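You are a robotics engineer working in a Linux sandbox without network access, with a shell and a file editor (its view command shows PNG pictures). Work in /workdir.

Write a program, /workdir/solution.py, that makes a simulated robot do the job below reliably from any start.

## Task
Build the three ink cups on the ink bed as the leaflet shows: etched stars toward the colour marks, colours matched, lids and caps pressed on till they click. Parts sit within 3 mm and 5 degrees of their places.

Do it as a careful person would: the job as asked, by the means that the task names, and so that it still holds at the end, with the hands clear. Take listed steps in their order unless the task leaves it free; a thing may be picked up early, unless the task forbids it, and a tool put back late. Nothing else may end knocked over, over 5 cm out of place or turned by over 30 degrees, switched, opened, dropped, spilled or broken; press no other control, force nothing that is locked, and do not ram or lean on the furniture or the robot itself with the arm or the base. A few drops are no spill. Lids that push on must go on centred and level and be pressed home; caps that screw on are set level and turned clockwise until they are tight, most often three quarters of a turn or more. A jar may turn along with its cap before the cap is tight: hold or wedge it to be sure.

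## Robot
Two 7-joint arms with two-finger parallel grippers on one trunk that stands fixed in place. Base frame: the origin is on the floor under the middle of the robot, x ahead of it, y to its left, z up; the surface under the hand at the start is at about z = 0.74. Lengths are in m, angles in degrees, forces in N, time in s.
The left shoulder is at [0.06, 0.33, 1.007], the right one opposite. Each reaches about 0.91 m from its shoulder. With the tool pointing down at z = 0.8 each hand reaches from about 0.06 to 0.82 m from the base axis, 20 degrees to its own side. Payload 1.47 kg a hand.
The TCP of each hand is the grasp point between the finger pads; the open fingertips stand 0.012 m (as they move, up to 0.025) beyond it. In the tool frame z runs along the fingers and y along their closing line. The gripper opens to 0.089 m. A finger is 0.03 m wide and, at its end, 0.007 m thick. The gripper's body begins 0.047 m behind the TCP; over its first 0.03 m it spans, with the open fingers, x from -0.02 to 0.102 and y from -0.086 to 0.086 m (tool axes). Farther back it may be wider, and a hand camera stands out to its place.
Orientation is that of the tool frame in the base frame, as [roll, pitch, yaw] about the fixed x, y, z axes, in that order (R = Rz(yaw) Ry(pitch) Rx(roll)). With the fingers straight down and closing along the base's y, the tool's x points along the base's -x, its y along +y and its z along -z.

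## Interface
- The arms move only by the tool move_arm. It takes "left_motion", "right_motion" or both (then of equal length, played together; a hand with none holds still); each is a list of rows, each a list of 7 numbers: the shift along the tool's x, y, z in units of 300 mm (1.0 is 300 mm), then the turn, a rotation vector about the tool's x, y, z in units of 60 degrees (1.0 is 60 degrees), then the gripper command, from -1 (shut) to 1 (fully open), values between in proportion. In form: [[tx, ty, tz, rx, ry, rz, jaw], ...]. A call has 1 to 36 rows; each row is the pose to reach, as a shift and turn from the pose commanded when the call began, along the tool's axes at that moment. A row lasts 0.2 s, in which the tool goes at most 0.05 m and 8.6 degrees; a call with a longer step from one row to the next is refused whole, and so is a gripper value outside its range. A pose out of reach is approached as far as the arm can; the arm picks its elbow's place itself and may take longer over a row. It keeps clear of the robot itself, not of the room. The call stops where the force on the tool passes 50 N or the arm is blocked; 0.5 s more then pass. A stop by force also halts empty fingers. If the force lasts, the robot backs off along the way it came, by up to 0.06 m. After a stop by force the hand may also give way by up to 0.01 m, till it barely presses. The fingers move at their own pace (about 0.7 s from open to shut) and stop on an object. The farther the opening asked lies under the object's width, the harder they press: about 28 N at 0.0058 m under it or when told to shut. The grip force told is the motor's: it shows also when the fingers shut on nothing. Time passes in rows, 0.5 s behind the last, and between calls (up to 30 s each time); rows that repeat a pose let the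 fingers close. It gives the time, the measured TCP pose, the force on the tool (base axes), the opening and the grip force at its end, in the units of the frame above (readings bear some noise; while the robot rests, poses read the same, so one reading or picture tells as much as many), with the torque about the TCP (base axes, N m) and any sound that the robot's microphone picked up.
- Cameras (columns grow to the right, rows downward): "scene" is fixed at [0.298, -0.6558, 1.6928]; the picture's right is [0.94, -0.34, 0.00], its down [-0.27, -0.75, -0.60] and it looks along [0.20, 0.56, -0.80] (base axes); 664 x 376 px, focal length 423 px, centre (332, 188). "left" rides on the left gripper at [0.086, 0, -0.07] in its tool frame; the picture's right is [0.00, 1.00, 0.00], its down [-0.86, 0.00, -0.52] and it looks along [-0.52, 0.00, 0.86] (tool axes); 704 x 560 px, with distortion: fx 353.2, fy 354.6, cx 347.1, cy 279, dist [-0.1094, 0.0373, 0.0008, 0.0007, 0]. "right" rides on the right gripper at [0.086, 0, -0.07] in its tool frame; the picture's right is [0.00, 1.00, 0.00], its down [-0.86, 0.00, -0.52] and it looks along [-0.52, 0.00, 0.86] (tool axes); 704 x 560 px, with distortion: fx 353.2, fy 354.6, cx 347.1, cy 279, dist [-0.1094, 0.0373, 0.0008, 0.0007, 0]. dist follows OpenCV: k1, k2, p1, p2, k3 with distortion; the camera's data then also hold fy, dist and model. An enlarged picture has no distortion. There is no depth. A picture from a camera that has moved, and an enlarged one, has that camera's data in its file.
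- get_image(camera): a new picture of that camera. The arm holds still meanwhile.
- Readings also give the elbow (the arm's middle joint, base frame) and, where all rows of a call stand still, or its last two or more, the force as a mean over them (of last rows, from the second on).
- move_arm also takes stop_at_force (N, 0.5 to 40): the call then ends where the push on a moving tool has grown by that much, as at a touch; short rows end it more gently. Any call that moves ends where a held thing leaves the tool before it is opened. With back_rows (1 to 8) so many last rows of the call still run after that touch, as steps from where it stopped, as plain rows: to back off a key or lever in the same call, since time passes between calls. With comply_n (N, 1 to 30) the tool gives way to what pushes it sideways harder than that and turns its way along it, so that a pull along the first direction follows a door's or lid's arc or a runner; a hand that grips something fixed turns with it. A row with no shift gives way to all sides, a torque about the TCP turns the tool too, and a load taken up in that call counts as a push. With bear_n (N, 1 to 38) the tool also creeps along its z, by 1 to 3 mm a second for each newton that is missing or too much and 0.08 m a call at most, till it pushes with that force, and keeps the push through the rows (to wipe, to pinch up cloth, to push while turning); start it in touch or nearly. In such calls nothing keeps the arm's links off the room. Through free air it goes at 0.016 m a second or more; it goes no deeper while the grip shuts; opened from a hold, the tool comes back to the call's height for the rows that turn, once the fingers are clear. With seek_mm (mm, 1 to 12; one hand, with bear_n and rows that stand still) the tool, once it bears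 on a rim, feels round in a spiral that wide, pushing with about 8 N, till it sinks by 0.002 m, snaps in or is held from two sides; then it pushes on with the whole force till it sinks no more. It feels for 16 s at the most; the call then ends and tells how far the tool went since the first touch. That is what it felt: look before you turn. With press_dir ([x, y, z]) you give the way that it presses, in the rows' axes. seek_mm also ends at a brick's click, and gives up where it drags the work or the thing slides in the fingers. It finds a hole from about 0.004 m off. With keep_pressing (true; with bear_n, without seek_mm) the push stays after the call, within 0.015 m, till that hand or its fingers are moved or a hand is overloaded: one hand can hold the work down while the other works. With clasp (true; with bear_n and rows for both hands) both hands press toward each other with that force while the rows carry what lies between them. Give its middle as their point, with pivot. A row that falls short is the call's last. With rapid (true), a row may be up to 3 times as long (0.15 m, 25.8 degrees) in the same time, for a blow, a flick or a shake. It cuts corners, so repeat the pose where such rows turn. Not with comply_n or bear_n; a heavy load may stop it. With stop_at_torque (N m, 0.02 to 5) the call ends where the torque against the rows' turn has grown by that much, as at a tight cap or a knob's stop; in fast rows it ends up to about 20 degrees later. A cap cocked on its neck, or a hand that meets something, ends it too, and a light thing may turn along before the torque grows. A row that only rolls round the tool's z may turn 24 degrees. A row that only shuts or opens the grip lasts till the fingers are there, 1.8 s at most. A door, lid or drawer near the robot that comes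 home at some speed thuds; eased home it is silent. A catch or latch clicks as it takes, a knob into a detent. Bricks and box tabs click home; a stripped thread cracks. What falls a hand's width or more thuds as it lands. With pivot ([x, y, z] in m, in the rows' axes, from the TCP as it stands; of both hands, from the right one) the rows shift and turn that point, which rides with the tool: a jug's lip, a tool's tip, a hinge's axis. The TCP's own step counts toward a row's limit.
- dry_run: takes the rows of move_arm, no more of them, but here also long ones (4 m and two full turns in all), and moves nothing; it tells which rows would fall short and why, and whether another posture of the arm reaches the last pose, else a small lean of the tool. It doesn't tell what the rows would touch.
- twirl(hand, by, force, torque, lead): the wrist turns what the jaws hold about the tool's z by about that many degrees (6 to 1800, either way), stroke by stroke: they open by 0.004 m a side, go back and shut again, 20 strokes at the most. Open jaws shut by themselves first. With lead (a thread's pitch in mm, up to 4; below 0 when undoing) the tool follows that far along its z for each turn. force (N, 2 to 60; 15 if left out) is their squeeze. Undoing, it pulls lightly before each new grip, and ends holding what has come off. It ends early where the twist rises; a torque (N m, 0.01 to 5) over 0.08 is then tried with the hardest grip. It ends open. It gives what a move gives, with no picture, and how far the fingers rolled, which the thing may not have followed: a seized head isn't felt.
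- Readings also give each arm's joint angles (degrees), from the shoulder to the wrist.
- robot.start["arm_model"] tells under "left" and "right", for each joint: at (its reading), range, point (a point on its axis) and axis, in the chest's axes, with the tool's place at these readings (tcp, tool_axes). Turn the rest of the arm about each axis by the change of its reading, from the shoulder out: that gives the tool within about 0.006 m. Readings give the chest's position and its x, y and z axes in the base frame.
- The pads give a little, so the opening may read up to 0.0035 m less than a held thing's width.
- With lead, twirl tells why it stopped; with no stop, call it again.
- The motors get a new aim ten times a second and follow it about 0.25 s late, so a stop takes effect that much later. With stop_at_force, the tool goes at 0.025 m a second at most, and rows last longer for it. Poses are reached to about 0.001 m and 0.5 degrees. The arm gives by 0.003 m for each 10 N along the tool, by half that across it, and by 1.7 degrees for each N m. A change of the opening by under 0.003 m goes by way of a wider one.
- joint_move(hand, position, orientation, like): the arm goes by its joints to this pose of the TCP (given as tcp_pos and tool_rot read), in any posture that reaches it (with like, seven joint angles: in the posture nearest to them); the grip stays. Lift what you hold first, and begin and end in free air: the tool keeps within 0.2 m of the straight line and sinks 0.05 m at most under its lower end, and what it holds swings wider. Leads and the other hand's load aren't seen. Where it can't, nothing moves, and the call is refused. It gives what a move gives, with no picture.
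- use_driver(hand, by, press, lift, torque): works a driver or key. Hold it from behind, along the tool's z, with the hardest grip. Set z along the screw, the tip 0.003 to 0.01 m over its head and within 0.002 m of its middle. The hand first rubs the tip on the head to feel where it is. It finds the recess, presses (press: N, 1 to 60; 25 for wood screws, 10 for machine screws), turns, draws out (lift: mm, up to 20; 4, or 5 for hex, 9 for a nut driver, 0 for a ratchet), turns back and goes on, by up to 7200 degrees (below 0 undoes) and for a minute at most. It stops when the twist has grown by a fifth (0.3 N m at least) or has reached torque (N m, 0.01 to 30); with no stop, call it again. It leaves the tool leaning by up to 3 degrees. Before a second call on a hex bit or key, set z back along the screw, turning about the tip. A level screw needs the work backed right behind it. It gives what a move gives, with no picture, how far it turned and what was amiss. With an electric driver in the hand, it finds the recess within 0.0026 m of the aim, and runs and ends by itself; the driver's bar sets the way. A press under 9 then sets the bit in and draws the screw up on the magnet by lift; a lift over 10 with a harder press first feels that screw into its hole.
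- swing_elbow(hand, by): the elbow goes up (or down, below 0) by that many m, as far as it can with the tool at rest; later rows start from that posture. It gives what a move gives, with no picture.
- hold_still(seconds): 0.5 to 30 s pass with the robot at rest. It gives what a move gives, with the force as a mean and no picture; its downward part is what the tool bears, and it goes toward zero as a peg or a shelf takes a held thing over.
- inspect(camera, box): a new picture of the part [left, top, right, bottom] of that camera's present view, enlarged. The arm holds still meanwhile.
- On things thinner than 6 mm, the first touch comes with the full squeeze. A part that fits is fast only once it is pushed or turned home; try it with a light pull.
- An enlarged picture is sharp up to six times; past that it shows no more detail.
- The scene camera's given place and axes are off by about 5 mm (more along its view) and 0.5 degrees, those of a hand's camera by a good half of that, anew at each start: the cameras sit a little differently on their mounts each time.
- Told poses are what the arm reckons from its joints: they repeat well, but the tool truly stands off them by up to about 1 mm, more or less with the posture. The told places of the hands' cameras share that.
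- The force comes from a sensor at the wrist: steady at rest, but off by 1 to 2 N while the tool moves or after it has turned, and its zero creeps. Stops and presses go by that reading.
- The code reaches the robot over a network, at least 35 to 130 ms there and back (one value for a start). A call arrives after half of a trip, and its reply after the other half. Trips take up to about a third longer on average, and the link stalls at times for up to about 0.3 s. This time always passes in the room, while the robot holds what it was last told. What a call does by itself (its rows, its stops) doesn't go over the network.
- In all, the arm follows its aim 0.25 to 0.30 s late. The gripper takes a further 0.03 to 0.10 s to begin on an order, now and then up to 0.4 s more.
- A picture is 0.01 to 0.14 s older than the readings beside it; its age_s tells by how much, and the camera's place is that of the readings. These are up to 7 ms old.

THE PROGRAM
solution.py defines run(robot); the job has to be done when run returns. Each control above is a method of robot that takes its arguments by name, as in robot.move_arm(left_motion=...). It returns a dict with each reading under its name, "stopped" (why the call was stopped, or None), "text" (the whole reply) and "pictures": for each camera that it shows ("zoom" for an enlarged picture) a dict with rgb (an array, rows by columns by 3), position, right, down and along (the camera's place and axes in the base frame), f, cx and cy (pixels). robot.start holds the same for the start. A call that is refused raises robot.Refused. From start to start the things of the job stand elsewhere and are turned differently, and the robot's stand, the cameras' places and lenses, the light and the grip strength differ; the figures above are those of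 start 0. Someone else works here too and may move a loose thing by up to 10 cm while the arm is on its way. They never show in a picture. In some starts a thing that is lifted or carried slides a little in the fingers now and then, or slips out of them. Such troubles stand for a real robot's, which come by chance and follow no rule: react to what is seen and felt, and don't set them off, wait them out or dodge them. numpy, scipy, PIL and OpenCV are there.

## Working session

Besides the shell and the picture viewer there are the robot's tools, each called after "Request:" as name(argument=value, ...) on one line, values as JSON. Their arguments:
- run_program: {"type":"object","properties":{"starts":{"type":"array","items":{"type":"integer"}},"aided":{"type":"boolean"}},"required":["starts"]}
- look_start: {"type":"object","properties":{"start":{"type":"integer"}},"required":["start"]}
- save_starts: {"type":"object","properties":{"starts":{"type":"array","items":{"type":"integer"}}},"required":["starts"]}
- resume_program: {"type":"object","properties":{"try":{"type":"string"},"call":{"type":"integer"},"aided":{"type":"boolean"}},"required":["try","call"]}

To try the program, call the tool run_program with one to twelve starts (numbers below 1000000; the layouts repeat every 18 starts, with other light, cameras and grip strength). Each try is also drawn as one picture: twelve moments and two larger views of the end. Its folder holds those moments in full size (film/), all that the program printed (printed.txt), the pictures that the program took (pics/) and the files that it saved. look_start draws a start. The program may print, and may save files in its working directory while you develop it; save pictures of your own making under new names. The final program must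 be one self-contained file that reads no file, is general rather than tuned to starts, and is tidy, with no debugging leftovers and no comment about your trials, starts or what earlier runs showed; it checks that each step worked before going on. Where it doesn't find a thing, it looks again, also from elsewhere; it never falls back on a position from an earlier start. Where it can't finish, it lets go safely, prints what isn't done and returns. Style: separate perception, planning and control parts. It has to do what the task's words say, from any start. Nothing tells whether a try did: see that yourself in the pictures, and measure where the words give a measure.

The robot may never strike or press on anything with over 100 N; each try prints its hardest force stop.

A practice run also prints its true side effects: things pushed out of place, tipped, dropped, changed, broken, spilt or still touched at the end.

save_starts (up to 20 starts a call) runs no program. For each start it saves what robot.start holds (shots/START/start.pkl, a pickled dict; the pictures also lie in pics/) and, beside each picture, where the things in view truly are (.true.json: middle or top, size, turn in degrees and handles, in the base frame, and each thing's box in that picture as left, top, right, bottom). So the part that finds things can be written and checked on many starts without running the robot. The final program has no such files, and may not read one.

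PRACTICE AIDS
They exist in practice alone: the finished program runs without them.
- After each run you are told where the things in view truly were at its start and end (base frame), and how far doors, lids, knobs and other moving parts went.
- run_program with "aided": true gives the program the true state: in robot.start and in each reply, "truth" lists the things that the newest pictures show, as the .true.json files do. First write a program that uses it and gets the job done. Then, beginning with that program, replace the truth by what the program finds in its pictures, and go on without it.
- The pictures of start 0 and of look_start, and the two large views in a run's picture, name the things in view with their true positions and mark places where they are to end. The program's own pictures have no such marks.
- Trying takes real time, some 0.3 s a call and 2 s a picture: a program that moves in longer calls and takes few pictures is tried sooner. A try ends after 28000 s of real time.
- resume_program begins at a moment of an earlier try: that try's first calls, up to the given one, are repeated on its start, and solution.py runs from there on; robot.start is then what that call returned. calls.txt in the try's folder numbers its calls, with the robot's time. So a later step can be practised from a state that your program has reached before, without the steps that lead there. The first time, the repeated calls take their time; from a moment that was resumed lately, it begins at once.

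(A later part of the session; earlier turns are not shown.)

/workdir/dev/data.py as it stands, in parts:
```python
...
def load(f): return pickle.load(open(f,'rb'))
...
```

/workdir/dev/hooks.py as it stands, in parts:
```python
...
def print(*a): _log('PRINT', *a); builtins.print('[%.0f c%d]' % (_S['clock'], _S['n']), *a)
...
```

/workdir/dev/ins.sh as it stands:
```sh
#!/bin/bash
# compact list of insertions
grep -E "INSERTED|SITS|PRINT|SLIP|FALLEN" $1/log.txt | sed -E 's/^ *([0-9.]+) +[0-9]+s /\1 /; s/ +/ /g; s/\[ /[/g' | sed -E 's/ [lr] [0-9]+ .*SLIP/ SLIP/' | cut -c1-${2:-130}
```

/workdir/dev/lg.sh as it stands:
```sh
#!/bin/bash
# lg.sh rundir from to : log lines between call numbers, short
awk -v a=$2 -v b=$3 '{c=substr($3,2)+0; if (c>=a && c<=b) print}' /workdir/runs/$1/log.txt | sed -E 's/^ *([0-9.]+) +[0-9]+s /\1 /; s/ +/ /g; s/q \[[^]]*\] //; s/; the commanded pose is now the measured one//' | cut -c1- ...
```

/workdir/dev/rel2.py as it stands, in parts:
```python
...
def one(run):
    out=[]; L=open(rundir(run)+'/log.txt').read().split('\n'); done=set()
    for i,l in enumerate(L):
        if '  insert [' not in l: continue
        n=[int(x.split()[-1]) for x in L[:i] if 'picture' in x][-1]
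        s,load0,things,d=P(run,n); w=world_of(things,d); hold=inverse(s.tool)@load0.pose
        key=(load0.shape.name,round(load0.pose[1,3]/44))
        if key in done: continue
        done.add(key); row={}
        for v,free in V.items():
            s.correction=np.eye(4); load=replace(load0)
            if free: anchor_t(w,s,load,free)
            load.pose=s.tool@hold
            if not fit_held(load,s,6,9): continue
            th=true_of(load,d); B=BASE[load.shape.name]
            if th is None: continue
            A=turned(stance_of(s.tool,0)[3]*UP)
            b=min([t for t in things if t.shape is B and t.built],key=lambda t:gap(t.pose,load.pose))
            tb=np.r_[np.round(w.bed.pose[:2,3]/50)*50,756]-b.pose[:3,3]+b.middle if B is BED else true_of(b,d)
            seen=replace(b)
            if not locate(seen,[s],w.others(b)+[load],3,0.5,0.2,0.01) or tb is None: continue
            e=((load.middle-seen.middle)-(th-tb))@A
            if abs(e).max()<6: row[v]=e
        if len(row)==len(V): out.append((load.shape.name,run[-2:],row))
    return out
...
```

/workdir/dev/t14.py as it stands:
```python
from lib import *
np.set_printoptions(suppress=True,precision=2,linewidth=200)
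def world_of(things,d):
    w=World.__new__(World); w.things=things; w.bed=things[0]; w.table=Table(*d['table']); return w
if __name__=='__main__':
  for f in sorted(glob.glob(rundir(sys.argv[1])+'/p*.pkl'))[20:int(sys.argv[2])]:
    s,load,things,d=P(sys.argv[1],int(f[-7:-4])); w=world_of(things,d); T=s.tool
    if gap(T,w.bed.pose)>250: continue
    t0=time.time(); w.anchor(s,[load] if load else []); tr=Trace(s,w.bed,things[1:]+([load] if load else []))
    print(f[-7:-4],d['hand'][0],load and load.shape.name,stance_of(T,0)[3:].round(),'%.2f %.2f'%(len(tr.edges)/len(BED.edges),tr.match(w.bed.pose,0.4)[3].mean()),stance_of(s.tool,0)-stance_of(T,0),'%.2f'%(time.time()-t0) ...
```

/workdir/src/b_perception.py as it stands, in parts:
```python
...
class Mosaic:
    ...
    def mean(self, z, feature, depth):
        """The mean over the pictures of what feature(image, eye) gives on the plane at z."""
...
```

```bash
cd /workdir; for s in 0 2 10; do dev/ins.sh runs/021_start$s; done | cut -c1-170; ls runs/021_start0 | head -20; du -sh runs; df -h /workdir | tail -1
```

```text
111.7 c53 INSERTED plate True off [-0.8 -1.9 -0.6 -0.9 -0.3 -0.3] lean 0 dt 20.0
114.1 c56 SITS plate True [-0.6 0.1 -1. -0.1 0.5 -0.5] score 0.90 1.0
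114.1 c56 SITS plate True [-0.6 0.1 -1. -0.1 0.5 -0.5] score 0.70 1.0
158.4 c68 INSERTED plate True off [0.6 -0.5 -1.5 0.3 -1.8 -0.1] lean 0 dt 22.5
161.6 c71 SITS plate True [-0.7 0. -0.6 -0.3 -0.1 0.6] score 0.90 1.0
161.6 c71 SITS plate True [-0.7 0. -0.6 -0.3 -0.1 0.6] score 0.79 1.0
184.8 c82 INSERTED plate True off [-0.3 0.1 -0.1 0. -0.2 0. ] lean 0 dt 5.7
188.1 c85 SITS plate True [-0.1 -0.4 -0.1 -0.2 -0.6 0. ] score 0.91 1.0
188.1 c85 SITS plate True [-0.1 -0.4 -0.1 -0.2 -0.6 0. ] score 0.71 1.0
217.6 c96 INSERTED frame True off [-0. -0.5 0.9 -0. -0.2 -0. ] lean 10 dt 5.9
220.1 c99 SITS frame True [-0.6 0.7 0.3 -0.2 -0.4 -0.1] score 0.77 1.0
220.1 c99 SITS frame True [-0.6 0.7 0.3 -0.2 -0.4 -0.1] score 0.75 1.0
242.8 c109 INSERTED ring True off [1.1 -0.6 0.2 0.2 -0.2 0.1] lean 10 dt 3.8
245.4 c112 SITS ring True [0.9 0.1 0.6 -0.1 -1.2 0. ] score 0.81 1.0
245.4 c112 SITS ring True [0.9 0.1 0.6 -0.1 -1.2 0. ] score 0.80 1.0
261.5 c121 INSERTED ring True off [0.2 -0.6 -0.3 0. 0. -0.1] lean 20 dt 3.8
263.9 c124 SITS ring True [-0.5 0.5 0.3 1.2 0.1 -0. ] score 0.77 1.0
263.9 c124 SITS ring True [-0.5 0.5 0.3 1.2 0.1 -0. ] score 0.76 1.0
299.0 c144 INSERTED ring True off [0.7 0. 0.3 0. -0.1 0.2] lean 0 dt 3.9
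301.3 c147 SITS ring True [-0.4 1. -1.1 1.1 0.6 -0. ] score 0.85 1.0
301.3 c147 SITS ring True [-0.4 1. -1.1 1.1 0.6 -0. ] score 0.85 1.0
326.4 c158 INSERTED barrel True off [2.2 -0.4 -0.3 -0.7 0.1 -0.4] lean 10 dt 12.6
328.7 c161 SITS yellow barrel True [0.6 0.5 -0.8 0.1 0.3 0. ] score 0.84 1.0
328.7 c161 SITS yellow barrel True [0.6 0.5 -0.8 0.1 0.3 0. ] score 0.67 1.0
350.2 c172 INSERTED barrel True off [-1.9 -0.8 -0.9 -0.1 0.3 -0.2] lean -2 dt 9.4
352.6 c175 SITS blue barrel True [-1.4 0.1 -0.6 0.2 -0. -0. ] score 0.76 1.0
352.6 c175 SITS blue barrel True [-1.4 0.1 -0.6 0.2 -0. -0. ] score 0.67 1.0
367.2 c184 INSERTED barrel True off [0.5 -0.4 -0.6 -0.2 -0. 0.1] lean 10 dt 4.2
369.6 c187 SITS red barrel True [0.4 0.7 -0.5 0. -0.1 0. ] score 0.83 1.0
369.6 c187 SITS red barrel True [0.4 0.7 -0.5 0. -0.1 0. ] score 0.74 1.0
405.1 c198 INSERTED core True off [2.7 -1.5 0.9 -0.2 -0. 0.1] lean -0 dt 24.9
408.4 c201 SITS core True [2. 0.3 0.8 0.5 0.2 -0. ] score 0.81 1.0
408.4 c201 SITS core True [2. 0.3 0.8 0.5 0.2 -0. ] score 0.60 1.0
426.8 c210 INSERTED core True off [0. -0.5 0.1 0.1 0.3 -0.1] lean -0 dt 6.1
429.2 c213 SITS core True [1. 0.3 0.2 -0.1 -0.1 0. ] score 0.72 1.0
429.2 c213 SITS core True [1. 0.3 0.2 -0.1 -0.1 0. ] score 0.60 1.0
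456.9 c225 INSERTED core True off [-1.5 -0.7 -1.1 -0. -0.1 -0.3] lean -0 dt 11.8
459.3 c228 SITS core True [0.2 1.2 0.7 -0.2 -0.4 0. ] score 0.86 1.0
459.3 c228 SITS core True [0.2 1.2 0.7 -0.2 -0.4 0. ] score 0.53 1.0
490.4 c240 INSERTED lid True off [-3.1 -1.2 -0.1 -0.7 0.9 0.5] lean 9 dt 10.6
492.8 c243 SITS red lid True [-2.5 0.1 0.1 -0. -0.3 -0. ] score 0.73 1.0
492.8 c243 SITS red lid True [-2.5 0.1 0.1 -0. -0.3 -0. ] score 0.74 1.0
525.1 c255 INSERTED lid True off [-2.2 -3.3 -0.5 -0.2 0.8 -0.3] lean -0 dt 12.7
527.5 c258 SITS blue lid True [-1.6 -1.8 0.4 0. 0. -0. ] score 0.75 1.0
527.5 c258 SITS blue lid True [-1.6 -1.8 0.4 0. 0. -0. ] score 0.83 1.0
556.6 c270 INSERTED lid True off [-0.7 -4.9 1.5 -0.1 1.2 0.4] lean -0 dt 15.1
559.4 c273 SITS yellow lid True [-1.3 -1.4 1.4 -0.1 0.3 0. ] score 0.75 1.0
559.4 c273 SITS yellow lid True [-1.3 -1.4 1.4 -0.1 0.3 0. ] score 0.68 1.0
583.0 c284 INSERTED cap True off [-0.6 -1.1 -0. 0.4 -0.1 0.1] lean 10 dt 4.0
585.4 c287 SITS cap True [-0.6 0.2 -1.8 -1.1 -4.1 -0. ] score 0.86 1.0
585.4 c287 SITS cap True [-0.6 0.2 -1.8 -1.1 -4.1 -0. ] score 0.75 1.0
612.0 c299 INSERTED cap True off [-1.4 -2.1 0.5 -0.1 0.9 0.1] lean 10 dt 9.6
614.4 c302 SITS cap True [-1.6 -0.6 -1.9 2.7 -3.7 -0. ] score 0.78 1.0
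614.4 c302 SITS cap True [-1.6 -0.6 -1.9 2.7 -3.7 -0. ] score 0.77 1.0
640.0 c313 INSERTED cap True off [-1.2 -3.3 -0.7 0.2 0.3 0. ] lean -0 dt 10.0
642.9 c316 SITS cap True [-0.3 -0.8 -1.9 1.7 -4.9 -0. ] score 0.89 1.0
642.9 c316 SITS cap True [-0.3 -0.8 -1.9 1.7 -4.9 -0. ] score 0.70 1.0
646.8 c317 PRINT All three ink cups are built.
113.1 c57 INSERTED plate True off [-0.3 1.9 -0.4 -0.2 -1.1 0.9] lean 0 dt 14.7
115.9 c60 SITS plate True [-0.5 0.5 -0.7 0. 0.3 -0.1] score 0.92 1.0
115.9 c60 SITS plate True [-0.5 0.5 -0.7 0. 0.3 -0.1] score 0.80 1.0
148.0 c72 INSERTED plate True off [1. 0.9 -0.2 -0.1 -1.3 0.9] lean 10 dt 15.4
150.8 c75 SITS plate True [-0.1 -0. -0.7 -0.2 0.6 -0.4] score 0.94 1.0
150.8 c75 SITS plate True [-0.1 -0. -0.7 -0.2 0.6 -0.4] score 0.64 1.0
183.7 c86 INSERTED plate True off [1. 1. 0.1 0.6 -2.4 0.1] lean 0 dt 19.5
186.5 c89 SITS plate True [-0.6 -0. -0.8 -0.1 0.5 0.3] score 0.94 1.0
186.5 c89 SITS plate True [-0.6 -0. -0.8 -0.1 0.5 0.3] score 0.72 1.0
209.3 c99 INSERTED frame True off [-0.2 0.4 0.2 -0.1 0.3 0.2] lean -0 dt 4.5
211.7 c102 SITS frame True [0.1 -1.5 -0.9 -0.1 -0.2 -0.1] score 0.75 1.0
211.7 c102 SITS frame True [0.1 -1.5 -0.9 -0.1 -0.2 -0.1] score 0.75 1.0
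267.4 c125 INSERTED ring True off [0.9 2.6 -0.2 1.1 -0.6 0.7] lean 0 dt 14.8
269.8 c128 SITS ring True [0.4 0.8 -1.2 1.7 -0.1 0. ] score 0.79 1.0
269.8 c128 SITS ring True [0.4 0.8 -1.2 1.7 -0.1 0. ] score 0.61 1.0
290.9 c138 INSERTED ring True off [0.2 -0.2 -0.2 -0. 0. 0. ] lean 10 dt 3.8
293.3 c141 SITS ring True [-0.6 -0.1 -1.1 0.5 0.2 -0. ] score 0.90 1.0
293.3 c141 SITS ring True [-0.6 -0.1 -1.1 0.5 0.2 -0. ] score 0.72 1.0
319.4 c152 INSERTED ring True off [-1.6 1.6 0.9 1.5 1. -0.2] lean 36 dt 12.2
321.8 c155 SITS ring True [-2.6 0.8 -0.8 0.6 -1.6 0. ] score 0.74 1.0
321.8 c155 SITS ring True [-2.6 0.8 -0.8 0.6 -1.6 0. ] score 0.64 1.0
371.1 c177 INSERTED barrel True off [0.8 1.9 0.8 -0.4 0.1 0.2] lean 0 dt 12.3
373.5 c180 SITS yellow barrel True [0.3 0.5 0.7 0. 0.2 0. ] score 0.82 1.0
373.5 c180 SITS yellow barrel True [0.3 0.5 0.7 0. 0.2 0. ] score 0.58 1.0
406.1 c192 INSERTED barrel True off [-1.7 3. -1.3 -0. 0.5 -0.2] lean 10 dt 14.6
408.5 c195 SITS blue barrel True [-1.5 2.6 -0.2 0.3 -0.3 0. ] score 0.68 1.0
408.5 c195 SITS blue barrel True [-1.5 2.6 -0.2 0.3 -0.3 0. ] score 0.51 1.0
425.1 c204 INSERTED barrel True off [0.7 0. -0.1 0.3 0.1 -0.2] lean 28 dt 3.7
427.5 c207 SITS red barrel True [0.4 0. 0.4 0.2 -0.3 0. ] score 0.79 1.0
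427.5 c207 SITS red barrel True [0.4 0. 0.4 0.2 -0.3 0. ] score 0.71 1.0
450.5 c217 INSERTED core True off [-0.4 0.3 -0.5 0. 0.2 -0.1] lean -0 dt 6.3
453.1 c220 SITS core True [-0. -0.7 0.3 0.2 0.4 -0. ] score 0.90 1.0
453.1 c220 SITS core True [-0. -0.7 0.3 0.2 0.4 -0. ] score 0.49 1.0
471.5 c229 INSERTED core True off [0.1 -0.5 0.6 -0.1 0.1 -0.2] lean 0 dt 6.0
474.6 c232 SITS core True [-0.5 -2. 0.2 0.1 0.3 -0. ] score 0.88 1.0
474.6 c232 SITS core True [-0.5 -2. 0.2 0.1 0.3 -0. ] score 0.50 1.0
497.5 c243 INSERTED core True off [-1.3 3.1 2.2 -0.1 -0.2 0.2] lean 0 dt 12.1
499.9 c246 SITS core True [-1.8 0.5 1. -0.8 -0.2 0. ] score 0.77 1.0
499.9 c246 SITS core True [-1.8 0.5 1. -0.8 -0.2 0. ] score 0.56 1.0
524.7 c257 INSERTED lid True off [-1.8 3.6 0.7 -0.5 0.2 -0.4] lean 0 dt 11.1
527.1 c260 SITS red lid True [-1.2 2.3 2.3 0.2 0.2 -0. ] score 0.76 1.0
527.1 c260 SITS red lid True [-1.2 2.3 2.3 0.2 0.2 -0. ] score 0.71 1.0
551.3 c271 INSERTED lid True off [-0.3 4.1 1.4 -0.1 0.2 -0.9] lean 0 dt 11.5
553.7 c274 SITS blue lid True [0.3 2. 1.3 0.1 0.5 -0. ] score 0.76 1.0
553.7 c274 SITS blue lid True [0.3 2. 1.3 0.1 0.5 -0. ] score 0.72 1.0
582.9 c285 INSERTED lid True off [1.8 -0.9 0.6 -0. 1. 0.3] lean -0 dt 13.5
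586.0 c288 SITS yellow lid True [2.1 -2.7 1. -0.1 0.1 0. ] score 0.65 1.0
586.0 c288 SITS yellow lid True [2.1 -2.7 1. -0.1 0.1 0. ] score 0.74 1.0
605.5 c299 INSERTED cap True off [0.6 0.5 0.8 0.2 0.4 -0.7] lean -0 dt 7.9
607.9 c302 SITS cap True [0.3 -1.6 -0.9 3.3 -3.5 -0. ] score 0.77 1.0
607.9 c302 SITS cap True [0.3 -1.6 -0.9 3.3 -3.5 -0. ] score 0.74 1.0
644.3 c313 INSERTED cap True off [2.4 0.4 0.8 -0.5 0. 0.1] lean 0 dt 22.0
646.6 c316 SITS cap True [2.5 -1.1 -1. 2. -3.9 -0. ] score 0.86 1.0
646.6 c316 SITS cap True [2.5 -1.1 -1. 2. -3.9 -0. ] score 0.83 1.0
687.0 c338 INSERTED cap True off [0.7 2.7 0.5 -0.1 0.1 -0.1] lean -0 dt 10.3
689.4 c341 SITS cap True [0.5 1.3 -1.6 0.5 -4.3 0. ] score 0.86 1.0
689.4 c341 SITS cap True [0.5 1.3 -1.6 0.5 -4.3 0. ] score 0.80 1.0
692.9 c342 PRINT All three ink cups are built.
116.5 c53 INSERTED plate True off [-1.4 0.3 0.8 -0.4 -3.1 -0.3] lean -0 dt 18.2
118.9 c56 SITS plate True [-0.7 0.6 -0.8 0.2 0.2 -0. ] score 0.88 1.0
118.9 c56 SITS plate True [-0.7 0.6 -0.8 0.2 0.2 -0. ] score 0.87 1.0
153.1 c68 INSERTED plate True off [-2.2 0.3 0.7 0.2 1.3 -1.1] lean -0 dt 15.8
155.8 c71 SITS plate True [-0.8 0.3 -0.6 -0.2 0.1 0.4] score 0.88 1.0
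155.8 c71 SITS plate True [-0.8 0.3 -0.6 -0.2 0.1 0.4] score 0.84 1.0
187.6 c82 INSERTED plate True off [-0.6 0.3 0.3 -0.1 -3.5 0.1] lean 0 dt 16.8
190.6 c85 SITS plate True [-0.8 0.3 -1. -0.1 0.3 -0.1] score 0.89 1.0
190.6 c85 SITS plate True [-0.8 0.3 -1. -0.1 0.3 -0.1] score 0.78 1.0
250.2 c98 INSERTED frame True off [0.9 -0.9 0.1 1.8 1.2 1.3] lean 10 dt 40.8
253.0 c101 SITS frame True [-0.2 -0.3 0.9 -0.2 -1.2 0.2] score 0.72 1.0
253.0 c101 SITS frame True [-0.2 -0.3 0.9 -0.2 -1.2 0.2] score 0.76 1.0
285.4 c113 INSERTED ring True off [-3.5 -1.5 0.3 0.3 0.1 -0.1] lean -0 dt 17.7
289.1 c116 SITS ring False [-1.4 -0.7 0.4 1.2 -1.4 -0. ] score 0.72 1.0
300.4 c122 FALLEN ring [668.8 -89.2 765.7] 15 (array([669.1, -88.9, 766.9, -0. , -2.4, 0.1]), np.float64(0.68658954844205))
300.4 c122 SITS ring False [-1.1 -0.3 1.5 -0. -2.4 -0. ] score 0.77 1.0
337.6 c133 INSERTED ring True off [-2.5 -1.6 0.3 0.7 -0. -0.1] lean 2 dt 22.7
342.0 c137 SITS ring True [-1.1 -0.8 -0.3 0.4 -0.6 -0. ] score 0.67 1.0
342.0 c137 SITS ring True [-1.1 -0.8 -0.3 0.4 -0.6 -0. ] score 0.77 1.2999999999999998
374.5 c149 INSERTED ring True off [0.5 -1.4 0.6 1.7 -0.1 0.4] lean -0 dt 15.0
377.1 c152 SITS ring True [1.7 -0.7 0.4 0. -0.5 -0. ] score 0.76 1.0
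377.1 c152 SITS ring True [1.7 -0.7 0.4 0. -0.5 -0. ] score 0.72 1.0
423.4 c164 INSERTED ring True off [-2.5 0.3 1.7 1.8 1.1 -0.7] lean 0 dt 33.6
425.9 c167 SITS ring True [-2.4 0. -0.9 1.3 0.3 -0. ] score 0.85 1.0
425.9 c167 SITS ring True [-2.4 0. -0.9 1.3 0.3 -0. ] score 0.78 1.0
452.9 c178 INSERTED barrel True off [-1.4 -1.6 0.3 1. 0.2 -0.3] lean 10 dt 13.5
455.5 c181 SITS yellow barrel True [-0.6 -1. 0.4 0.1 -0.3 -0. ] score 0.80 1.0
455.5 c181 SITS yellow barrel True [-0.6 -1. 0.4 0.1 -0.3 -0. ] score 0.73 1.0
483.4 c192 INSERTED barrel True off [-4. -0.7 -0.1 -0.2 -0.3 -0.2] lean 0 dt 12.8
485.9 c195 SITS blue barrel True [-2.3 -0.3 -0.4 0.3 -0.3 -0. ] score 0.79 1.0
485.9 c195 SITS blue barrel True [-2.3 -0.3 -0.4 0.3 -0.3 -0. ] score 0.76 1.0
524.9 c207 INSERTED barrel True off [1.3 0.1 1.4 1.4 -0.9 0.1] lean 0 dt 27.3
529.4 c211 SITS red barrel True [2.2 0.6 0.5 0.3 0.1 -0. ] score 0.81 1.0
529.4 c211 SITS red barrel True [2.2 0.6 0.5 0.3 0.1 -0. ] score 0.74 1.0
558.7 c223 INSERTED core True off [-0.6 -1.8 1.1 0.1 -0.2 0.1] lean 10 dt 11.7
561.3 c226 SITS core True [1. -1.4 -0.1 0.1 -0.7 0. ] score 0.86 1.0
561.3 c226 SITS core True [1. -1.4 -0.1 0.1 -0.7 0. ] score 0.48 1.0
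589.3 c237 INSERTED core True off [-2.6 -3.7 0.5 -0.1 -0.2 -0. ] lean -0 dt 15.3
591.9 c240 SITS core True [-0.1 -2. -0. 0.6 -0.5 -0. ] score 0.85 1.0
591.9 c240 SITS core True [-0.1 -2. -0. 0.6 -0.5 -0. ] score 0.43 1.0
618.3 c251 INSERTED core True off [-0.8 -2.9 -0.9 -0. -0.1 -0.1] lean -0 dt 12.6
620.9 c254 SITS core True [1.7 -1.3 0.5 -0.1 -0.3 -0. ] score 0.85 1.0
620.9 c254 SITS core True [1.7 -1.3 0.5 -0.1 -0.3 -0. ] score 0.58 1.0
649.4 c265 INSERTED lid True off [-4.7 1.3 -0.6 -0.2 0.2 -0.4] lean 10 dt 13.4
651.9 c268 SITS red lid True [-2.9 2.4 -0.6 -0. -0.2 0. ] score 0.72 1.0
651.9 c268 SITS red lid True [-2.9 2.4 -0.6 -0. -0.2 0. ] score 0.47 1.0
698.5 c291 INSERTED lid True off [-1.3 -1.5 1.7 -0.6 1.7 -0.1] lean -0 dt 13.0
701.4 c294 SITS blue lid True [0.1 -0.1 1.1 -0.2 0.6 -0. ] score 0.71 1.0
701.4 c294 SITS blue lid True [0.1 -0.1 1.1 -0.2 0.6 -0. ] score 0.61 1.0
729.2 c305 INSERTED lid True off [-4.1 2.1 -0.2 0.2 0.6 -0.1] lean 10 dt 14.7
731.6 c308 SITS yellow lid True [-2.9 3. -0.6 0.2 -0.1 0. ] score 0.74 1.0
731.6 c308 SITS yellow lid True [-2.9 3. -0.6 0.2 -0.1 0. ] score 0.57 1.0
766.0 c320 INSERTED cap True off [-2.3 -3.7 2.1 -0.2 1.4 0.2] lean 10 dt 20.9
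769.9 c324 SITS cap True [-0.9 -2.3 -0.2 3.3 -4.4 0. ] score 0.75 1.0
769.9 c324 SITS cap True [-0.9 -2.3 -0.2 3.3 -4.4 0. ] score 0.64 1.0
804.4 c336 INSERTED cap True off [-4.1 -2.6 -1. -0.3 1.7 -0.1] lean 10 dt 20.6
806.9 c339 SITS cap True [-1.4 -1.1 -1.8 1.8 -4. 0. ] score 0.82 1.0
806.9 c339 SITS cap True [-1.4 -1.1 -1.8 1.8 -4. 0. ] score 0.62 1.0
831.8 c350 INSERTED cap True off [-2.8 -2.3 0. 0. 0.4 0. ] lean 0 dt 10.8
834.2 c353 SITS cap True [-1.9 -1.4 -2.1 1.6 -4.3 -0. ] score 0.88 1.0
834.2 c353 SITS cap True [-1.9 -1.4 -2.1 1.6 -4.3 -0. ] score 0.67 1.0
838.1 c354 PRINT All three ink cups are built.
calls.txt
film
film.png
log.txt
p001.pkl
p002.pkl
p003.pkl
p004.pkl
p005.pkl
p006.pkl
p007.pkl
p008.pkl
p009.pkl
p010.pkl
p011.pkl
p012.pkl
p013.pkl
p014.pkl
p015.pkl
p016.pkl
2.2G	runs
/dev/vda        252G  3.7G   78G   5% /
```

View /workdir/start0/pics/000_scene.png

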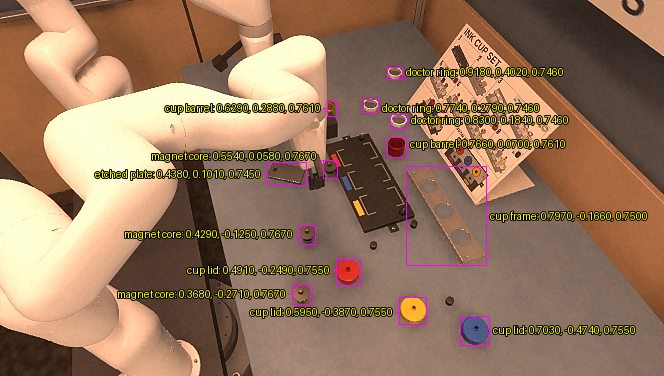

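```bash
cd /workdir; grep -l SLIP runs/*/log.txt; grep -B2 SLIP runs/*/log.txt | sed -E 's/^runs\///; s/\/log.txt//; s/ +/ /g; s/q \[[^]]*\] //; s/; the commanded pose is now the measured one//' | cut -c1-420
```

```text
runs/015_start6/log.txt
runs/016_start6/log.txt
runs/021_start1/log.txt
runs/021_start12/log.txt
015_start6- 89.9 100s c46 r 7 {'stop_at_force': 5.0} [461.1 150.5 763.7 -63. -0.2 0. ] dev [ 0. -0.1 0.1] w67.9 F [-0.2 0.1 0.1] e1167 dt2.0 
015_start6- 91.4 101s c47 r 1 [461.3 150.4 763.8 -63.1 -0.2 0.1] dev [ 0.2 -0.2 0.2] w56.1 F [-0.1 0.1 -0.1] e1167 dt1.5 
015_start6: 93.8 104s c48 r 13 [545. 43.8 864.3 -35.7 0.3 -0.1] dev [-105.6 130.8 0.3] w0.0 F [ 2. -1.5 -1.4] e1213 dt2.4 STOP ['stopped in row 9 (right hand): the held thing left the tool'] SLIP plate [([0.39, 0.419, 0.745], 0), ([0.58, 0.305, 0.745], 0), ([0.458, 0.147, 0.745], 0)]
--
015_start6- 117.1 122s c57 r 7 {'stop_at_force': 5.0} [457.1 147.5 762.9 -67.7 -0.1 -0.3] dev [-0.6 0.3 -0.7] w67.6 F [-0.1 0.4 0.2] e1170 dt2.0 
015_start6- 118.6 123s c58 r 1 [457.1 147.6 763.3 -67.3 -0.1 -0.2] dev [-0.6 0.4 -0.3] w56.1 F [-1.1 -0.9 0.5] e1170 dt1.5 
015_start6: 120.6 125s c59 r 14 [498.3 96.7 863. -52.1 0.4 -0.2] dev [-152.8 183.4 -1.1] w0.0 F [-0.1 -1.5 -0.6] e1213 dt2.0 STOP ['stopped in row 8 (right hand): the held thing left the tool'] SLIP plate [([0.39, 0.419, 0.745], 0), ([0.58, 0.305, 0.745], 0), ([0.459, 0.148, 0.745], 0)]
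--
016_start6- 180.0 218s c87 l 9 {'stop_at_force': 5.0} [798.1 53.2 774.3 -91. 9.8 18.1] dev [-0.3 0.2 -0.4] w16.7 F [ 0.3 0.1 -0.1] e1047 dt2.5 
016_start6- 181.2 219s c88 l 1 [798.2 53.3 774.4 -91. 9.8 18.1] dev [-0.2 0.3 -0.3] w0.0 F [-0.2 0. -0.1] e1047 dt1.2 
016_start6: 183.4 220s c89 l 8 [706.3 45. 887.9 -90.1 10. 0.1] dev [-0. 0.1 0.3] w0.0 F [-0.2 0.2 -0.4] e1128 dt2.2 SLIP frame [([0.821, 0.103, 0.75], 0)]
--
016_start6- 195.3 230s c95 l 10 {'stop_at_force': 5.0} [842.9 137.8 775.2 -92.1 9.9 30. ] dev [0.3 0.1 0.5] w16.4 F [-0.2 -0.2 0.5] e1059 dt2.5 
016_start6- 196.3 231s c96 l 1 [842.9 137.6 776.1 -91.8 10.1 29.8] dev [ 0.3 -0.1 1.4] w8.1 F [ 0.3 -0.9 2. ] e1059 dt1.0 
016_start6: 198.7 233s c97 l 10 [747.7 72.1 892.3 -90.5 10.4 9.9] dev [41.1 26.7 1.8] w0.0 F [-0.3 -0.8 0.7] e1135 dt2.4 STOP ['stopped in row 9 (left hand): the held thing left the tool'] SLIP frame [([0.848, 0.106, 0.75], 0)]
--
016_start6- 211.8 244s c103 l 10 {'stop_at_force': 5.0} [866.1 140.6 773.8 -90.6 10. 36. ] dev [ 0.3 -0.3 -0.4] w16.4 F [ 0.1 -0.5 -0.1] e1038 dt2.6 
016_start6- 212.8 245s c104 l 1 [865.8 140.4 775.7 -90.8 10. 35.9] dev [-0. -0.5 1.5] w7.7 F [ 0.5 -0.9 1.8] e1039 dt1.0 
016_start6: 215.6 247s c105 l 10 [706.3 46. 894.6 -89.8 9.6 0.9] dev [0. 0.3 2.6] w0.0 F [ 0.2 -0.4 0. ] e1133 dt2.8 STOP ['stopped in row 10 (left hand): the held thing left the tool'] SLIP frame [([0.701, 0.025, 0.776], 13)]
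--
021_start1- 341.7 507s c176 l 11 {'stop_at_force': 4.0} [743.6 308. 787.6 0.1 10.2 -0.1] dev [1. 0.2 0.3] w62.4 F [0.3 0.1 0.4] e1067 dt2.8 
021_start1- 343.2 509s c177 l 1 [743.7 308.1 787.7 0.1 10.2 -0.1] dev [1.1 0.3 0.4] w50.0 F [0.1 0.2 0.1] e1067 dt1.5 
021_start1: 345.6 512s c178 l 13 [726.9 158.6 904.1 -15.2 10.2 0.1] dev [ 18.2 154. 0.7] w0.0 F [-1. -3.4 0.3] e1112 dt2.4 STOP ['stopped in row 10 (left hand): the held thing left the tool'] SLIP barrel [([0.833, 0.285, 0.761], 0), ([0.83, 0.416, 0.761], 180), ([0.72, -0.089, 0.793], 0)]
--
021_start1- 617.0 915s c327 l 8 {'stop_at_force': 4.0} [559. -0.3 808.5 -30.1 10. -0.1] dev [-0. -0.1 -0. ] w24.4 F [-0.3 -0.1 0. ] e1111 dt2.1 
021_start1- 618.0 917s c328 l 1 [558.9 -0.2 808.4 -30.1 10. -0.2] dev [-0.1 0. -0.1] w12.0 F [-0.1 0.1 0.1] e1111 dt1.0 
021_start1: 620.3 920s c329 l 9 [679.9 -1.7 929.3 -13.8 9.5 0.7] dev [-25.7 -2.1 1.1] w0.0 F [ 0.7 0.5 -0.7] e1110 dt2.3 STOP ['stopped in row 9 (left hand): the held thing left the tool'] SLIP core [([0.687, -0.415, 0.767], 0), ([0.719, 0.085, 0.801], 0), ([0.595, 0.024, 0.758], 78)]
--
021_start1- 709.8 1043s c373 l 8 {'stop_at_force': 4.0} [560.1 -79.4 808.2 -39.9 10. 0.2] dev [ 0.5 -0.7 -0.5] w24.4 F [ 0.1 0. -0.1] e1070 dt2.2 
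021_start1- 710.8 1043s c374 l 1 [560.2 -79.5 808.3 -39.9 10. 0.2] dev [ 0.6 -0.8 -0.4] w12.0 F [ 0.2 -0.2 0.3] e1070 dt1.0 
021_start1: 712.8 1045s c375 l 10 [615. -46.8 927. -29. 9.9 0.2] dev [-91.7 -47.2 -1.2] w0.0 F [ 1.5 2.7 -1.5] e1113 dt2.0 STOP ['stopped in row 8 (left hand): the held thing left the tool'] SLIP core [([0.56, -0.09, 0.767], 0), ([0.719, 0.085, 0.801], 0), ([0.595, 0.024, 0.758], 78)]
--
021_start12- 414.2 611s c203 r 11 {'stop_at_force': 4.0} [519.6 -75.7 783.9 30. -0.1 -0.1] dev [0.1 0.4 0.6] w62.3 F [0.1 0. 0.1] e1195 dt2.8 
021_start12- 415.9 612s c204 r 1 [519.9 -76. 784.2 29.9 -0.1 -0.1] dev [0.4 0.1 0.9] w50.2 F [0.3 0.1 0.1] e1195 dt1.7 
021_start12: 418.0 613s c205 r 9 [607.1 -85.2 900.2 35.1 -0.6 -0.3] dev [-67.8 -0.3 -0.5] w0.0 F [ 0.2 -2.2 -1.4] e1195 dt2.1 STOP ['stopped in row 8 (right hand): the held thing left the tool'] SLIP barrel [([0.764, 0.366, 0.761], 0), ([0.702, 0.47, 0.761], 0), ([0.522, -0.079, 0.761], 0)]
--
021_start12- 609.9 982s c347 r 11 {'stop_at_force': 4.0} [520.6 -76.6 782.6 30. -0.2 0. ] dev [ 0.1 -0. -0.3] w62.3 F [ 0. -0.1 -0.1] e1160 dt2.8 
021_start12- 611.6 985s c348 r 1 [520.8 -77. 782.8 29.9 -0.1 0.1] dev [ 0.3 -0.4 -0.1] w48.6 F [ 0.1 -0.2 -0.1] e1160 dt1.7 
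021_start12: 613.8 988s c349 r 14 [567.8 -81.6 900.4 8.1 -0. -0.3] dev [-105.9 6.9 -0.3] w0.0 F [ 0.2 -1. -0.8] e1175 dt2.2 STOP ['stopped in row 9 (right hand): the held thing left the tool'] SLIP barrel [([0.764, 0.366, 0.761], 0), ([0.702, 0.47, 0.761], 0), ([0.52, -0.076, 0.761], 0)]
```

```bash
cd /workdir; cat dev/rel.py | head -40; cat runs/021_start1/printed.txt | head -30; python3 - <<'E'
import pickle
d=pickle.load(open('/workdir/runs/021_start1/p060.pkl','rb'))
for t in d['truth'][:5]: print(t)
E
```

```text
from t14 import *
import re
from multiprocessing import Pool
NAME={'plate':'etched plate','frame':'cup frame','ring':'doctor ring','barrel':'cup barrel','core':'magnet core','lid':'cup lid','cap':'filler cap'}
BASE={'plate':BED,'frame':BED,'ring':FRAME,'barrel':RING,'core':BARREL,'lid':BARREL,'cap':LID}
def true_of(t,d):
    o=[1000*np.array(x['centre']) for x in d['truth'] if x['name']==NAME[t.shape.name] and np.linalg.norm(1000*np.array(x['centre'])-t.middle)<15 and x['tilt']<3]
    return o[0] if o else None
def one(run):
    out=[]; L=open(rundir(run)+'/log.txt').read().split('\n')
    for i,l in enumerate(L):
        if '  insert [' not in l: continue
        n=[int(x.split()[-1]) for x in L[:i] if 'picture' in x][-1]
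        touch=[x for x in L[i:i+5] if 'stop_at_force' in x]
        s,load,things,d=P(run,n); w=world_of(things,d); hold=inverse(s.tool)@load.pose
        w.anchor(s,[load]); load.pose=s.tool@hold; nom=load.middle
        if not fit_held(load,s,6,9): continue
        off=w.bed.pose[:3,3]-np.r_[np.round(w.bed.pose[:2,3]/50)*50,756]
        th=true_of(load,d)
        if th is None: continue
        A=turned(stance_of(s.tool,0)[3]*UP); be=np.full(3,np.nan); te=np.full(3,np.nan)
        if BASE[load.shape.name] is not BED:
            b=min([t for t in things if t.shape is BASE[load.shape.name] and t.built],key=lambda t:gap(t.pose,load.pose))
            seen=w.sighting(b,[s],3,0.5,[load]); tb=true_of(b,d)
            if seen is not None and tb is not None: be=(seen.middle-off-tb)@A
        m=touch and re.search(r'err \[([^]]*)\]',touch[0])
        if m: te=np.array(m.group(1).split(),float)-off@A
        out.append((load.shape.name,d['hand'],run[-2:],stance_of(s.tool,0)[4],(load.middle-off-th)@A,(nom-off-th)@A,be,te))
    return out
if __name__=='__main__':
    runs=[r.split('/')[-1] for p in sys.argv[1:] for r in sorted(glob.glob('/workdir/runs/%s*'%p))]
    R=sum(Pool(8).map(one,runs),[]); pickle.dump(R,open('/tmp/rel.pkl','wb'))
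    def st(X): X=np.array(X); return '%s sd %s'%(np.nanmean(X,0).round(1),np.nanstd(X,0).round(1))
    import warnings; warnings.simplefilter('ignore')
    for key in (0,1,2):
        for k in dict.fromkeys(r[key] for r in R):
            S=[r for r in R if r[key]==k]; print('%-6s %3d'%(k,len(S)),'held',st([r[4] for r in S]),'| nom',st([r[5] for r in S]),'| base',st([r[6][:2] for r in S]),'| touch',st([r[7] for r in S]))
[346 c178] the barrel of the middle cup: the part slipped out of the fingers
[508 c263] the core of the middle cup: the core did not go home
[552 c290] the core of the middle cup: the core did not go home
[603 c317] the core of the middle cup: the core did not go home
[620 c329] the core of the middle cup: the part slipped out of the fingers
[677 c357] the core of the middle cup: the core did not go home
[713 c375] the core of the middle cup: the part slipped out of the fingers
[763 c403] the core of the middle cup: the core did not go home
[821 c435] the core of the middle cup: the core did not go home
[884 c468] the core of the middle cup: the core did not go home
[949 c501] the core of the middle cup: the core did not go home
[1007 c533] the core of the middle cup: the core did not go home
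[1070 c566] the core of the middle cup: the core did not go home
[1078 c571] Stopped: the core of the middle cup failed too often.
[1083 c572] Not done: the core of the middle cup, the core of the right cup, the lid of the left cup, the lid of the middle cup, the lid of the right cup, the cap of the left cup, the cap of the middle cup, the cap of the right cup.
{'name': 'etched plate', 'centre': [0.7, 0.0, 0.761], 'size': [0.056, 0.1, 0.01], 'yaw': -90.0, 'tilt': 0, 'foot_top_z': [0.756, 0.766]}
{'name': 'etched plate', 'centre': [0.7, 0.088, 0.761], 'size': [0.056, 0.1, 0.01], 'yaw': -90.0, 'tilt': 0, 'foot_top_z': [0.756, 0.766]}
{'name': 'etched plate', 'centre': [0.7, -0.088, 0.761], 'size': [0.056, 0.1, 0.01], 'yaw': -90.0, 'tilt': 0, 'foot_top_z': [0.756, 0.766]}
{'name': 'cup frame', 'centre': [0.723, 0.0, 0.777], 'size': [0.308, 0.072, 0.02], 'yaw': -90.0, 'tilt': 0, 'foot_top_z': [0.767, 0.787]}
{'name': 'doctor ring', 'centre': [0.719, 0.089, 0.772], 'size': [0.05, 0.05, 0.013], 'yaw': -36.0, 'tilt': 0, 'foot_top_z': [0.766, 0.779]}
```

```bash
cd /workdir; python3 - <<'E'
import re,glob,numpy as np,pickle
np.set_printoptions(suppress=True,linewidth=200,precision=2)
for f in sorted(glob.glob('runs/021*/log.txt')):
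    Q={'l':[],'r':[]}
    for l in open(f):
        m=re.search(r'c(\d+) +([lr]) \d+ .* q \[([^]]*)\] e(\d+)',l)
        if m: Q[m.group(2)].append(np.r_[np.array(m.group(3).split(),int),int(m.group(4))])
    for h in Q:
        q=np.array(Q[h]); print(f[5:16],h,len(q),'min',q.min(0).astype(int),'max',q.max(0).astype(int),'q2>0: %.2f'%(q[:,1]>0).mean())
s=pickle.load(open(sorted(glob.glob('shots/*/start.pkl'))[0],'rb'))
for h in ('left','right'):
    print(h); 
    for k,v in s['arm_model'][h].items(): print(k,np.array(v).tolist())
E
dev/lg.sh 021_start7 0 1000 400 | grep -n "fell short" | head -3;  grep -E " q \[" runs/021_start7/log.txt | awk '$4=="l"' | sed -E 's/ +/ /g' | cut -c1-200 | sed -n '1,24p'
```

```text
021_start0/ l 146 min [-168  -84  -11   38  -55   18 -168  999] max [   1   57  160  169  134   91  149 1300] q2>0: 0.04
021_start0/ r 94 min [-164  -66  -14   43  -53   21  -97 1088] max [   3   64  152  170   46   86  119 1300] q2>0: 0.38
021_start1/ l 279 min [-159  -92  -33   37  -48   13 -113  984] max [  22   68  137  168  125   96   97 1304] q2>0: 0.04
021_start1/ r 144 min [-152  -62  -49   38  -53   19  -95 1046] max [  74   75  151  170   43   79   86 1304] q2>0: 0.83
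021_start10 l 94 min [-129  -65  -20   45  -44   24 -102 1100] max [  21   63  132  169   55   83   61 1301] q2>0: 0.87
021_start10 r 177 min [-151  -57  -28   35  -49  -32  -96 1016] max [  32   78  151  169   41   87   83 1304] q2>0: 0.91
021_start12 l 171 min [-163  -68  -11   39  -55   22  -96 1077] max [  17   66  151  169   50   88   94 1303] q2>0: 0.38
021_start12 r 270 min [-153  -75  -31   38  -44   19 -124 1041] max [  20   65  150  168   65   95   68 1304] q2>0: 0.03
021_start2/ l 94 min [-152  -75   -9   40  -77   22 -106 1037] max [  21   75  150  169   54   83   87 1300] q2>0: 0.68
021_start2/ r 165 min [-165  -89  -20   42  -44   24  -99  988] max [   9   44  129  169  118   98   87 1301] q2>0: 0.04
021_start3/ l 153 min [-148  -49  -56   42  -63  -38 -136 1024] max [  44   77  140  169   20   88  161 1300] q2>0: 0.95
021_start3/ r 47 min [-151  -63  -13   38  -54   21  -86 1073] max [   8   70  151  169   42   82   86 1301] q2>0: 0.38
021_start5/ l 42 min [-152  -65  -32   40  -60   19 -106 1093] max [  22   65  152  168   38   86   81 1304] q2>0: 0.74
021_start5/ r 300 min [-162  -70  -11   55  -56   22 -176 1065] max [   0   67  173  169   74   83  124 1300] q2>0: 0.04
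021_start7/ l 83 min [-165  -82 -141   25  -46  -96 -174 1004] max [ 170   56  159  169  161   80  103 1301] q2>0: 0.07
021_start7/ r 44 min [-153  -73  -31   45  -31   20  -97 1046] max [  20   55  153  168   51   82   67 1303] q2>0: 0.07
left
at [38.86, -15.78, -14.63, 125.5, -4.22, 69.81, -153.75]
range [[-175.0, 175.0], [-116.0, 118.0], [-175.0, 175.0], [-3.0, 181.0], [-175.0, 175.0], [-95.0, 178.0], [-175.0, 175.0]]
point [[0.06, 0.33, 0.0], [0.06, 0.33, 0.0], [-0.002, 0.38, 0.282], [0.0444, 0.3596, 0.2958], [0.3592, 0.2109, 0.2503], [0.3592, 0.2109, 0.2503], [0.4275, 0.1774, 0.1534]]
axis [[0.0, 0.0, -1.0], [0.6275, 0.7786, 0.0], [0.2117, -0.1706, -0.9623], [0.4179, 0.9059, -0.0687], [-0.8422, 0.4146, 0.3446], [0.4418, 0.8971, 0.0004], [-0.0007, -0.0001, 1.0]]
slides [False, False, False, False, False, False, False]
tcp [0.4276, 0.1774, 0.0036]
tool_axes [[-1.0, -0.0006, -0.0007], [-0.0006, 1.0, 0.0001], [0.0007, 0.0001, -1.0]]
right
at [42.49, -7.99, -13.4, 115.77, -1.96, 72.0, -150.19]
range [[-175.0, 175.0], [-116.0, 118.0], [-175.0, 175.0], [-3.0, 181.0], [-175.0, 175.0], [-95.0, 178.0], [-175.0, 175.0]]
point [[0.06, -0.33, 0.0], [0.06, -0.33, 0.0], [0.03, -0.3575, 0.2902], [0.0755, -0.3323, 0.2973], [0.3802, -0.1607, 0.2652], [0.3802, -0.1607, 0.2652], [0.4461, -0.1229, 0.1682]]
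axis [[0.0, 0.0, 1.0], [-0.6755, 0.7374, 0.0], [-0.1025, -0.0939, 0.9903], [-0.4879, 0.8723, 0.0322], [0.8252, 0.473, -0.3087], [-0.4974, 0.8675, -0.0003], [0.0004, -0.0001, -1.0]]
slides [False, False, False, False, False, False, False]
tcp [0.4462, -0.123, 0.0184]
tool_axes [[-1.0, -0.0003, -0.0004], [-0.0003, 1.0, -0.0001], [0.0004, -0.0001, -1.0]]
271:309.6 c159 PRINT the barrel of the middle cup: the hand fell short of its goal
274:310.7 c160 PRINT the barrel of the middle cup: the hand fell short of its goal
277:311.7 c161 PRINT the barrel of the middle cup: the hand fell short of its goal
 5.4 3s c1 l 24 [ 349.8 429.2 1000.3 -0.1 10.1 -0. ] dev [-0.3 0.2 0.3] w88.8 F [ 0.4 -0.7 0.5] q [ -5 -44 -13 150 -7 64 -13] e1254 dt5.4 
 12.5 7s c3 l 5 [383.3 419.9 955.8 -0.2 31.1 0. ] dev [ 0.2 -0.1 0.1] w88.8 F [ 0.3 -0.8 0.6] q [ -5 -51 -18 169 -7 30 -15] e1231 dt1.6 
 15.1 11s c5 l 9 [383.4 129.1 955.7 0. 30.7 -0.1] dev [ 0.3 -0.9 -0. ] w88.8 F [ 0.6 -0.5 0.4] q [ 7 -38 33 159 2 29 37] e1265 dt2.6 
 17.0 13s c7 l 6 [563.6 130. 956.2 0. 31. -0. ] dev [0.5 0. 0.5] w88.8 F [ 0.2 -0.5 0.5] q [-21 -1 45 130 -28 24 47] e1301 dt1.9 
 19.1 16s c9 l 6 [743.7 130.9 955.1 0. 31.1 -0. ] dev [ 0.6 0.9 -0.6] w88.8 F [ 0.4 -0.6 0.3] q [-10 35 36 88 -46 39 46] e1223 dt2.1 
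 21.7 20s c11 l 9 [742.5 420.4 956. 0. 31.1 -0. ] dev [-0.6 0.4 0.3] w88.8 F [ 0.6 -0.6 0.2] q [-46 32 45 98 -32 30 12] e1235 dt2.6 
 24.1 23s c13 l 6 [562.7 420. 955.9 0. 31.1 -0. ] dev [-0.4 0. 0.2] w88.8 F [ 0.5 -0.8 0.3] q [-130 15 118 139 -18 18 1] e1296 dt2.4 
 26.2 26s c15 l 7 [ 349.4 428.9 1000. 0.3 10.2 0. ] dev [-0.7 -0.1 0. ] w88.8 F [ 0.6 -0.6 0.4] q [-151 56 143 148 -32 73 11] e1205 dt2.1 
 47.0 51s c29 l 13 [659.2 65.5 894.2 59.8 7.8 0.1] dev [ 0.4 -0.9 -1.2] w88.8 F [ 0.6 -0.5 0.4] q [-135 -44 152 72 12 68 79] e1188 dt5.4 
 50.2 55s c31 l 12 [667. 43.9 896. -20. 8. 0.1] dev [-0.1 0.3 0.6] w88.8 F [ 0.4 -0.5 0.4] q [-134 -41 150 78 22 59 -6] e1198 dt3.2 
 53.5 59s c33 l 13 [648.9 48.7 896.5 -99.8 15. 0.2] dev [-0.2 0.4 -0.2] w88.8 F [ 0.4 -0.4 0.4] q [-139 -41 151 76 36 68 -96] e1199 dt3.3 
 57.3 66s c35 l 15 [ 350.1 428.7 1000.4 -0. 9.9 -0.1] dev [ 0. -0.3 0.4] w88.8 F [ 0.4 -0.6 0.3] q [-152 55 144 148 -31 72 9] e1210 dt3.8 
 83.8 113s c43 l 17 [683.1 523.5 850.3 75. 10.1 0.1] dev [ 0.1 -0.1 0. ] w68.0 F [ 0.2 -0.2 0.5] q [-163 -48 135 82 28 57 45] e1175 dt12.7 
 85.8 117s c45 l 6 [683.1 523.1 785.1 75. 10.1 0.1] dev [-0.2 -0.6 0.5] w68.0 F [ 0.1 -0.3 0.3] q [-164 -54 137 84 32 51 43] e1148 dt2.0 
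 87.8 120s c46 l 7 {'stop_at_force': 4.0} [683.3 523.8 765.2 75. 10.1 0.1] dev [-0. 0.1 0.1] w68.0 F [-0.3 0. 0. ] q [-164 -56 138 84 34 49 43] e1139 dt2.0 
 89.4 123s c47 l 1 [683.4 523.8 765.2 75.3 10.1 0. ] dev [0.1 0.1 0.1] w56.1 F [ 0.7 0.5 -0.1] q [-164 -56 138 84 34 49 43] e1139 dt1.6 
 94.3 132s c48 l 21 [635.6 -88. 866.3 -0. 10.1 -0.2] dev [-0.1 -0.2 0. ] w56.1 F [ 0.1 -0.1 -4.2] q [-126 -52 152 63 18 61 29] e1151 dt4.9 err [-0.3 -0.1 -1.3] tilt 0
 96.4 138s c50 l 6 [646.4 -86.7 792.8 0. 10.3 0.2] dev [ 0.6 1.1 -0.4] w56.1 F [ 0.3 -0.2 -4.5] q [-126 -60 150 63 23 55 27] e1113 dt2.1 err [ 0.1 -0.6 -0.5] tilt 0
 98.0 141s c51 l 5 {'stop_at_force': 4.0} [645.9 -87.9 785.3 0.1 10.3 0.1] dev [ 0.1 -0.1 7.1] w56.1 F [ 0.1 0.1 -2.7] q [-126 -61 150 62 24 54 27] e1109 dt1.6 STOP err [ 0.6 0.2 -1. ] tilt 0
 100.2 145s c52 l 8 {'bear_n': 5} [645.4 -87.7 785. -0. 10. -0. ] dev [-0.5 -0.2 -0.3] w56.1 F [ 1.4 -0.8 0.8] q [-126 -61 150 62 24 54 27] e1109 dt2.2 err [-0. -0.7 -1.3] tilt 0
 111.0 164s c53 l 3 {'bear_n': 7, 'seek_mm': 4} [645.5 -87.7 780.6 -0.4 13.1 0.1] dev [ 0. 0. -4.4] w56.1 F [ 0.9 -1.8 -1.1] q [-123 -60 147 67 26 49 26] e1114 dt10.8 STOP ['the left tool went since t
 112.8 168s c54 l 1 [645.5 -87.8 780.7 -0.5 13.1 0.1] dev [ 0. -0.1 0.1] w67.7 F [-0.1 -0.2 -0.2] q [-123 -60 147 67 26 49 26] e1114 dt1.8 
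 114.3 169s c55 l 4 [645.4 -87.5 865.9 -0.5 13.1 0.1] dev [-0.1 0.3 0.2] w67.7 F [ 0. -0.2 -0.4] q [-121 -54 143 64 25 58 26] e1144 dt1.5 
 119.1 178s c57 l 20 [425.6 308.5 848.2 117.3 -0.1 -0.1] dev [ 0.7 -0.1 0.3] w67.7 F [-0.2 0.4 -0.3] q [-64 -22 68 147 29 46 98] e1286 dt4.8 
```

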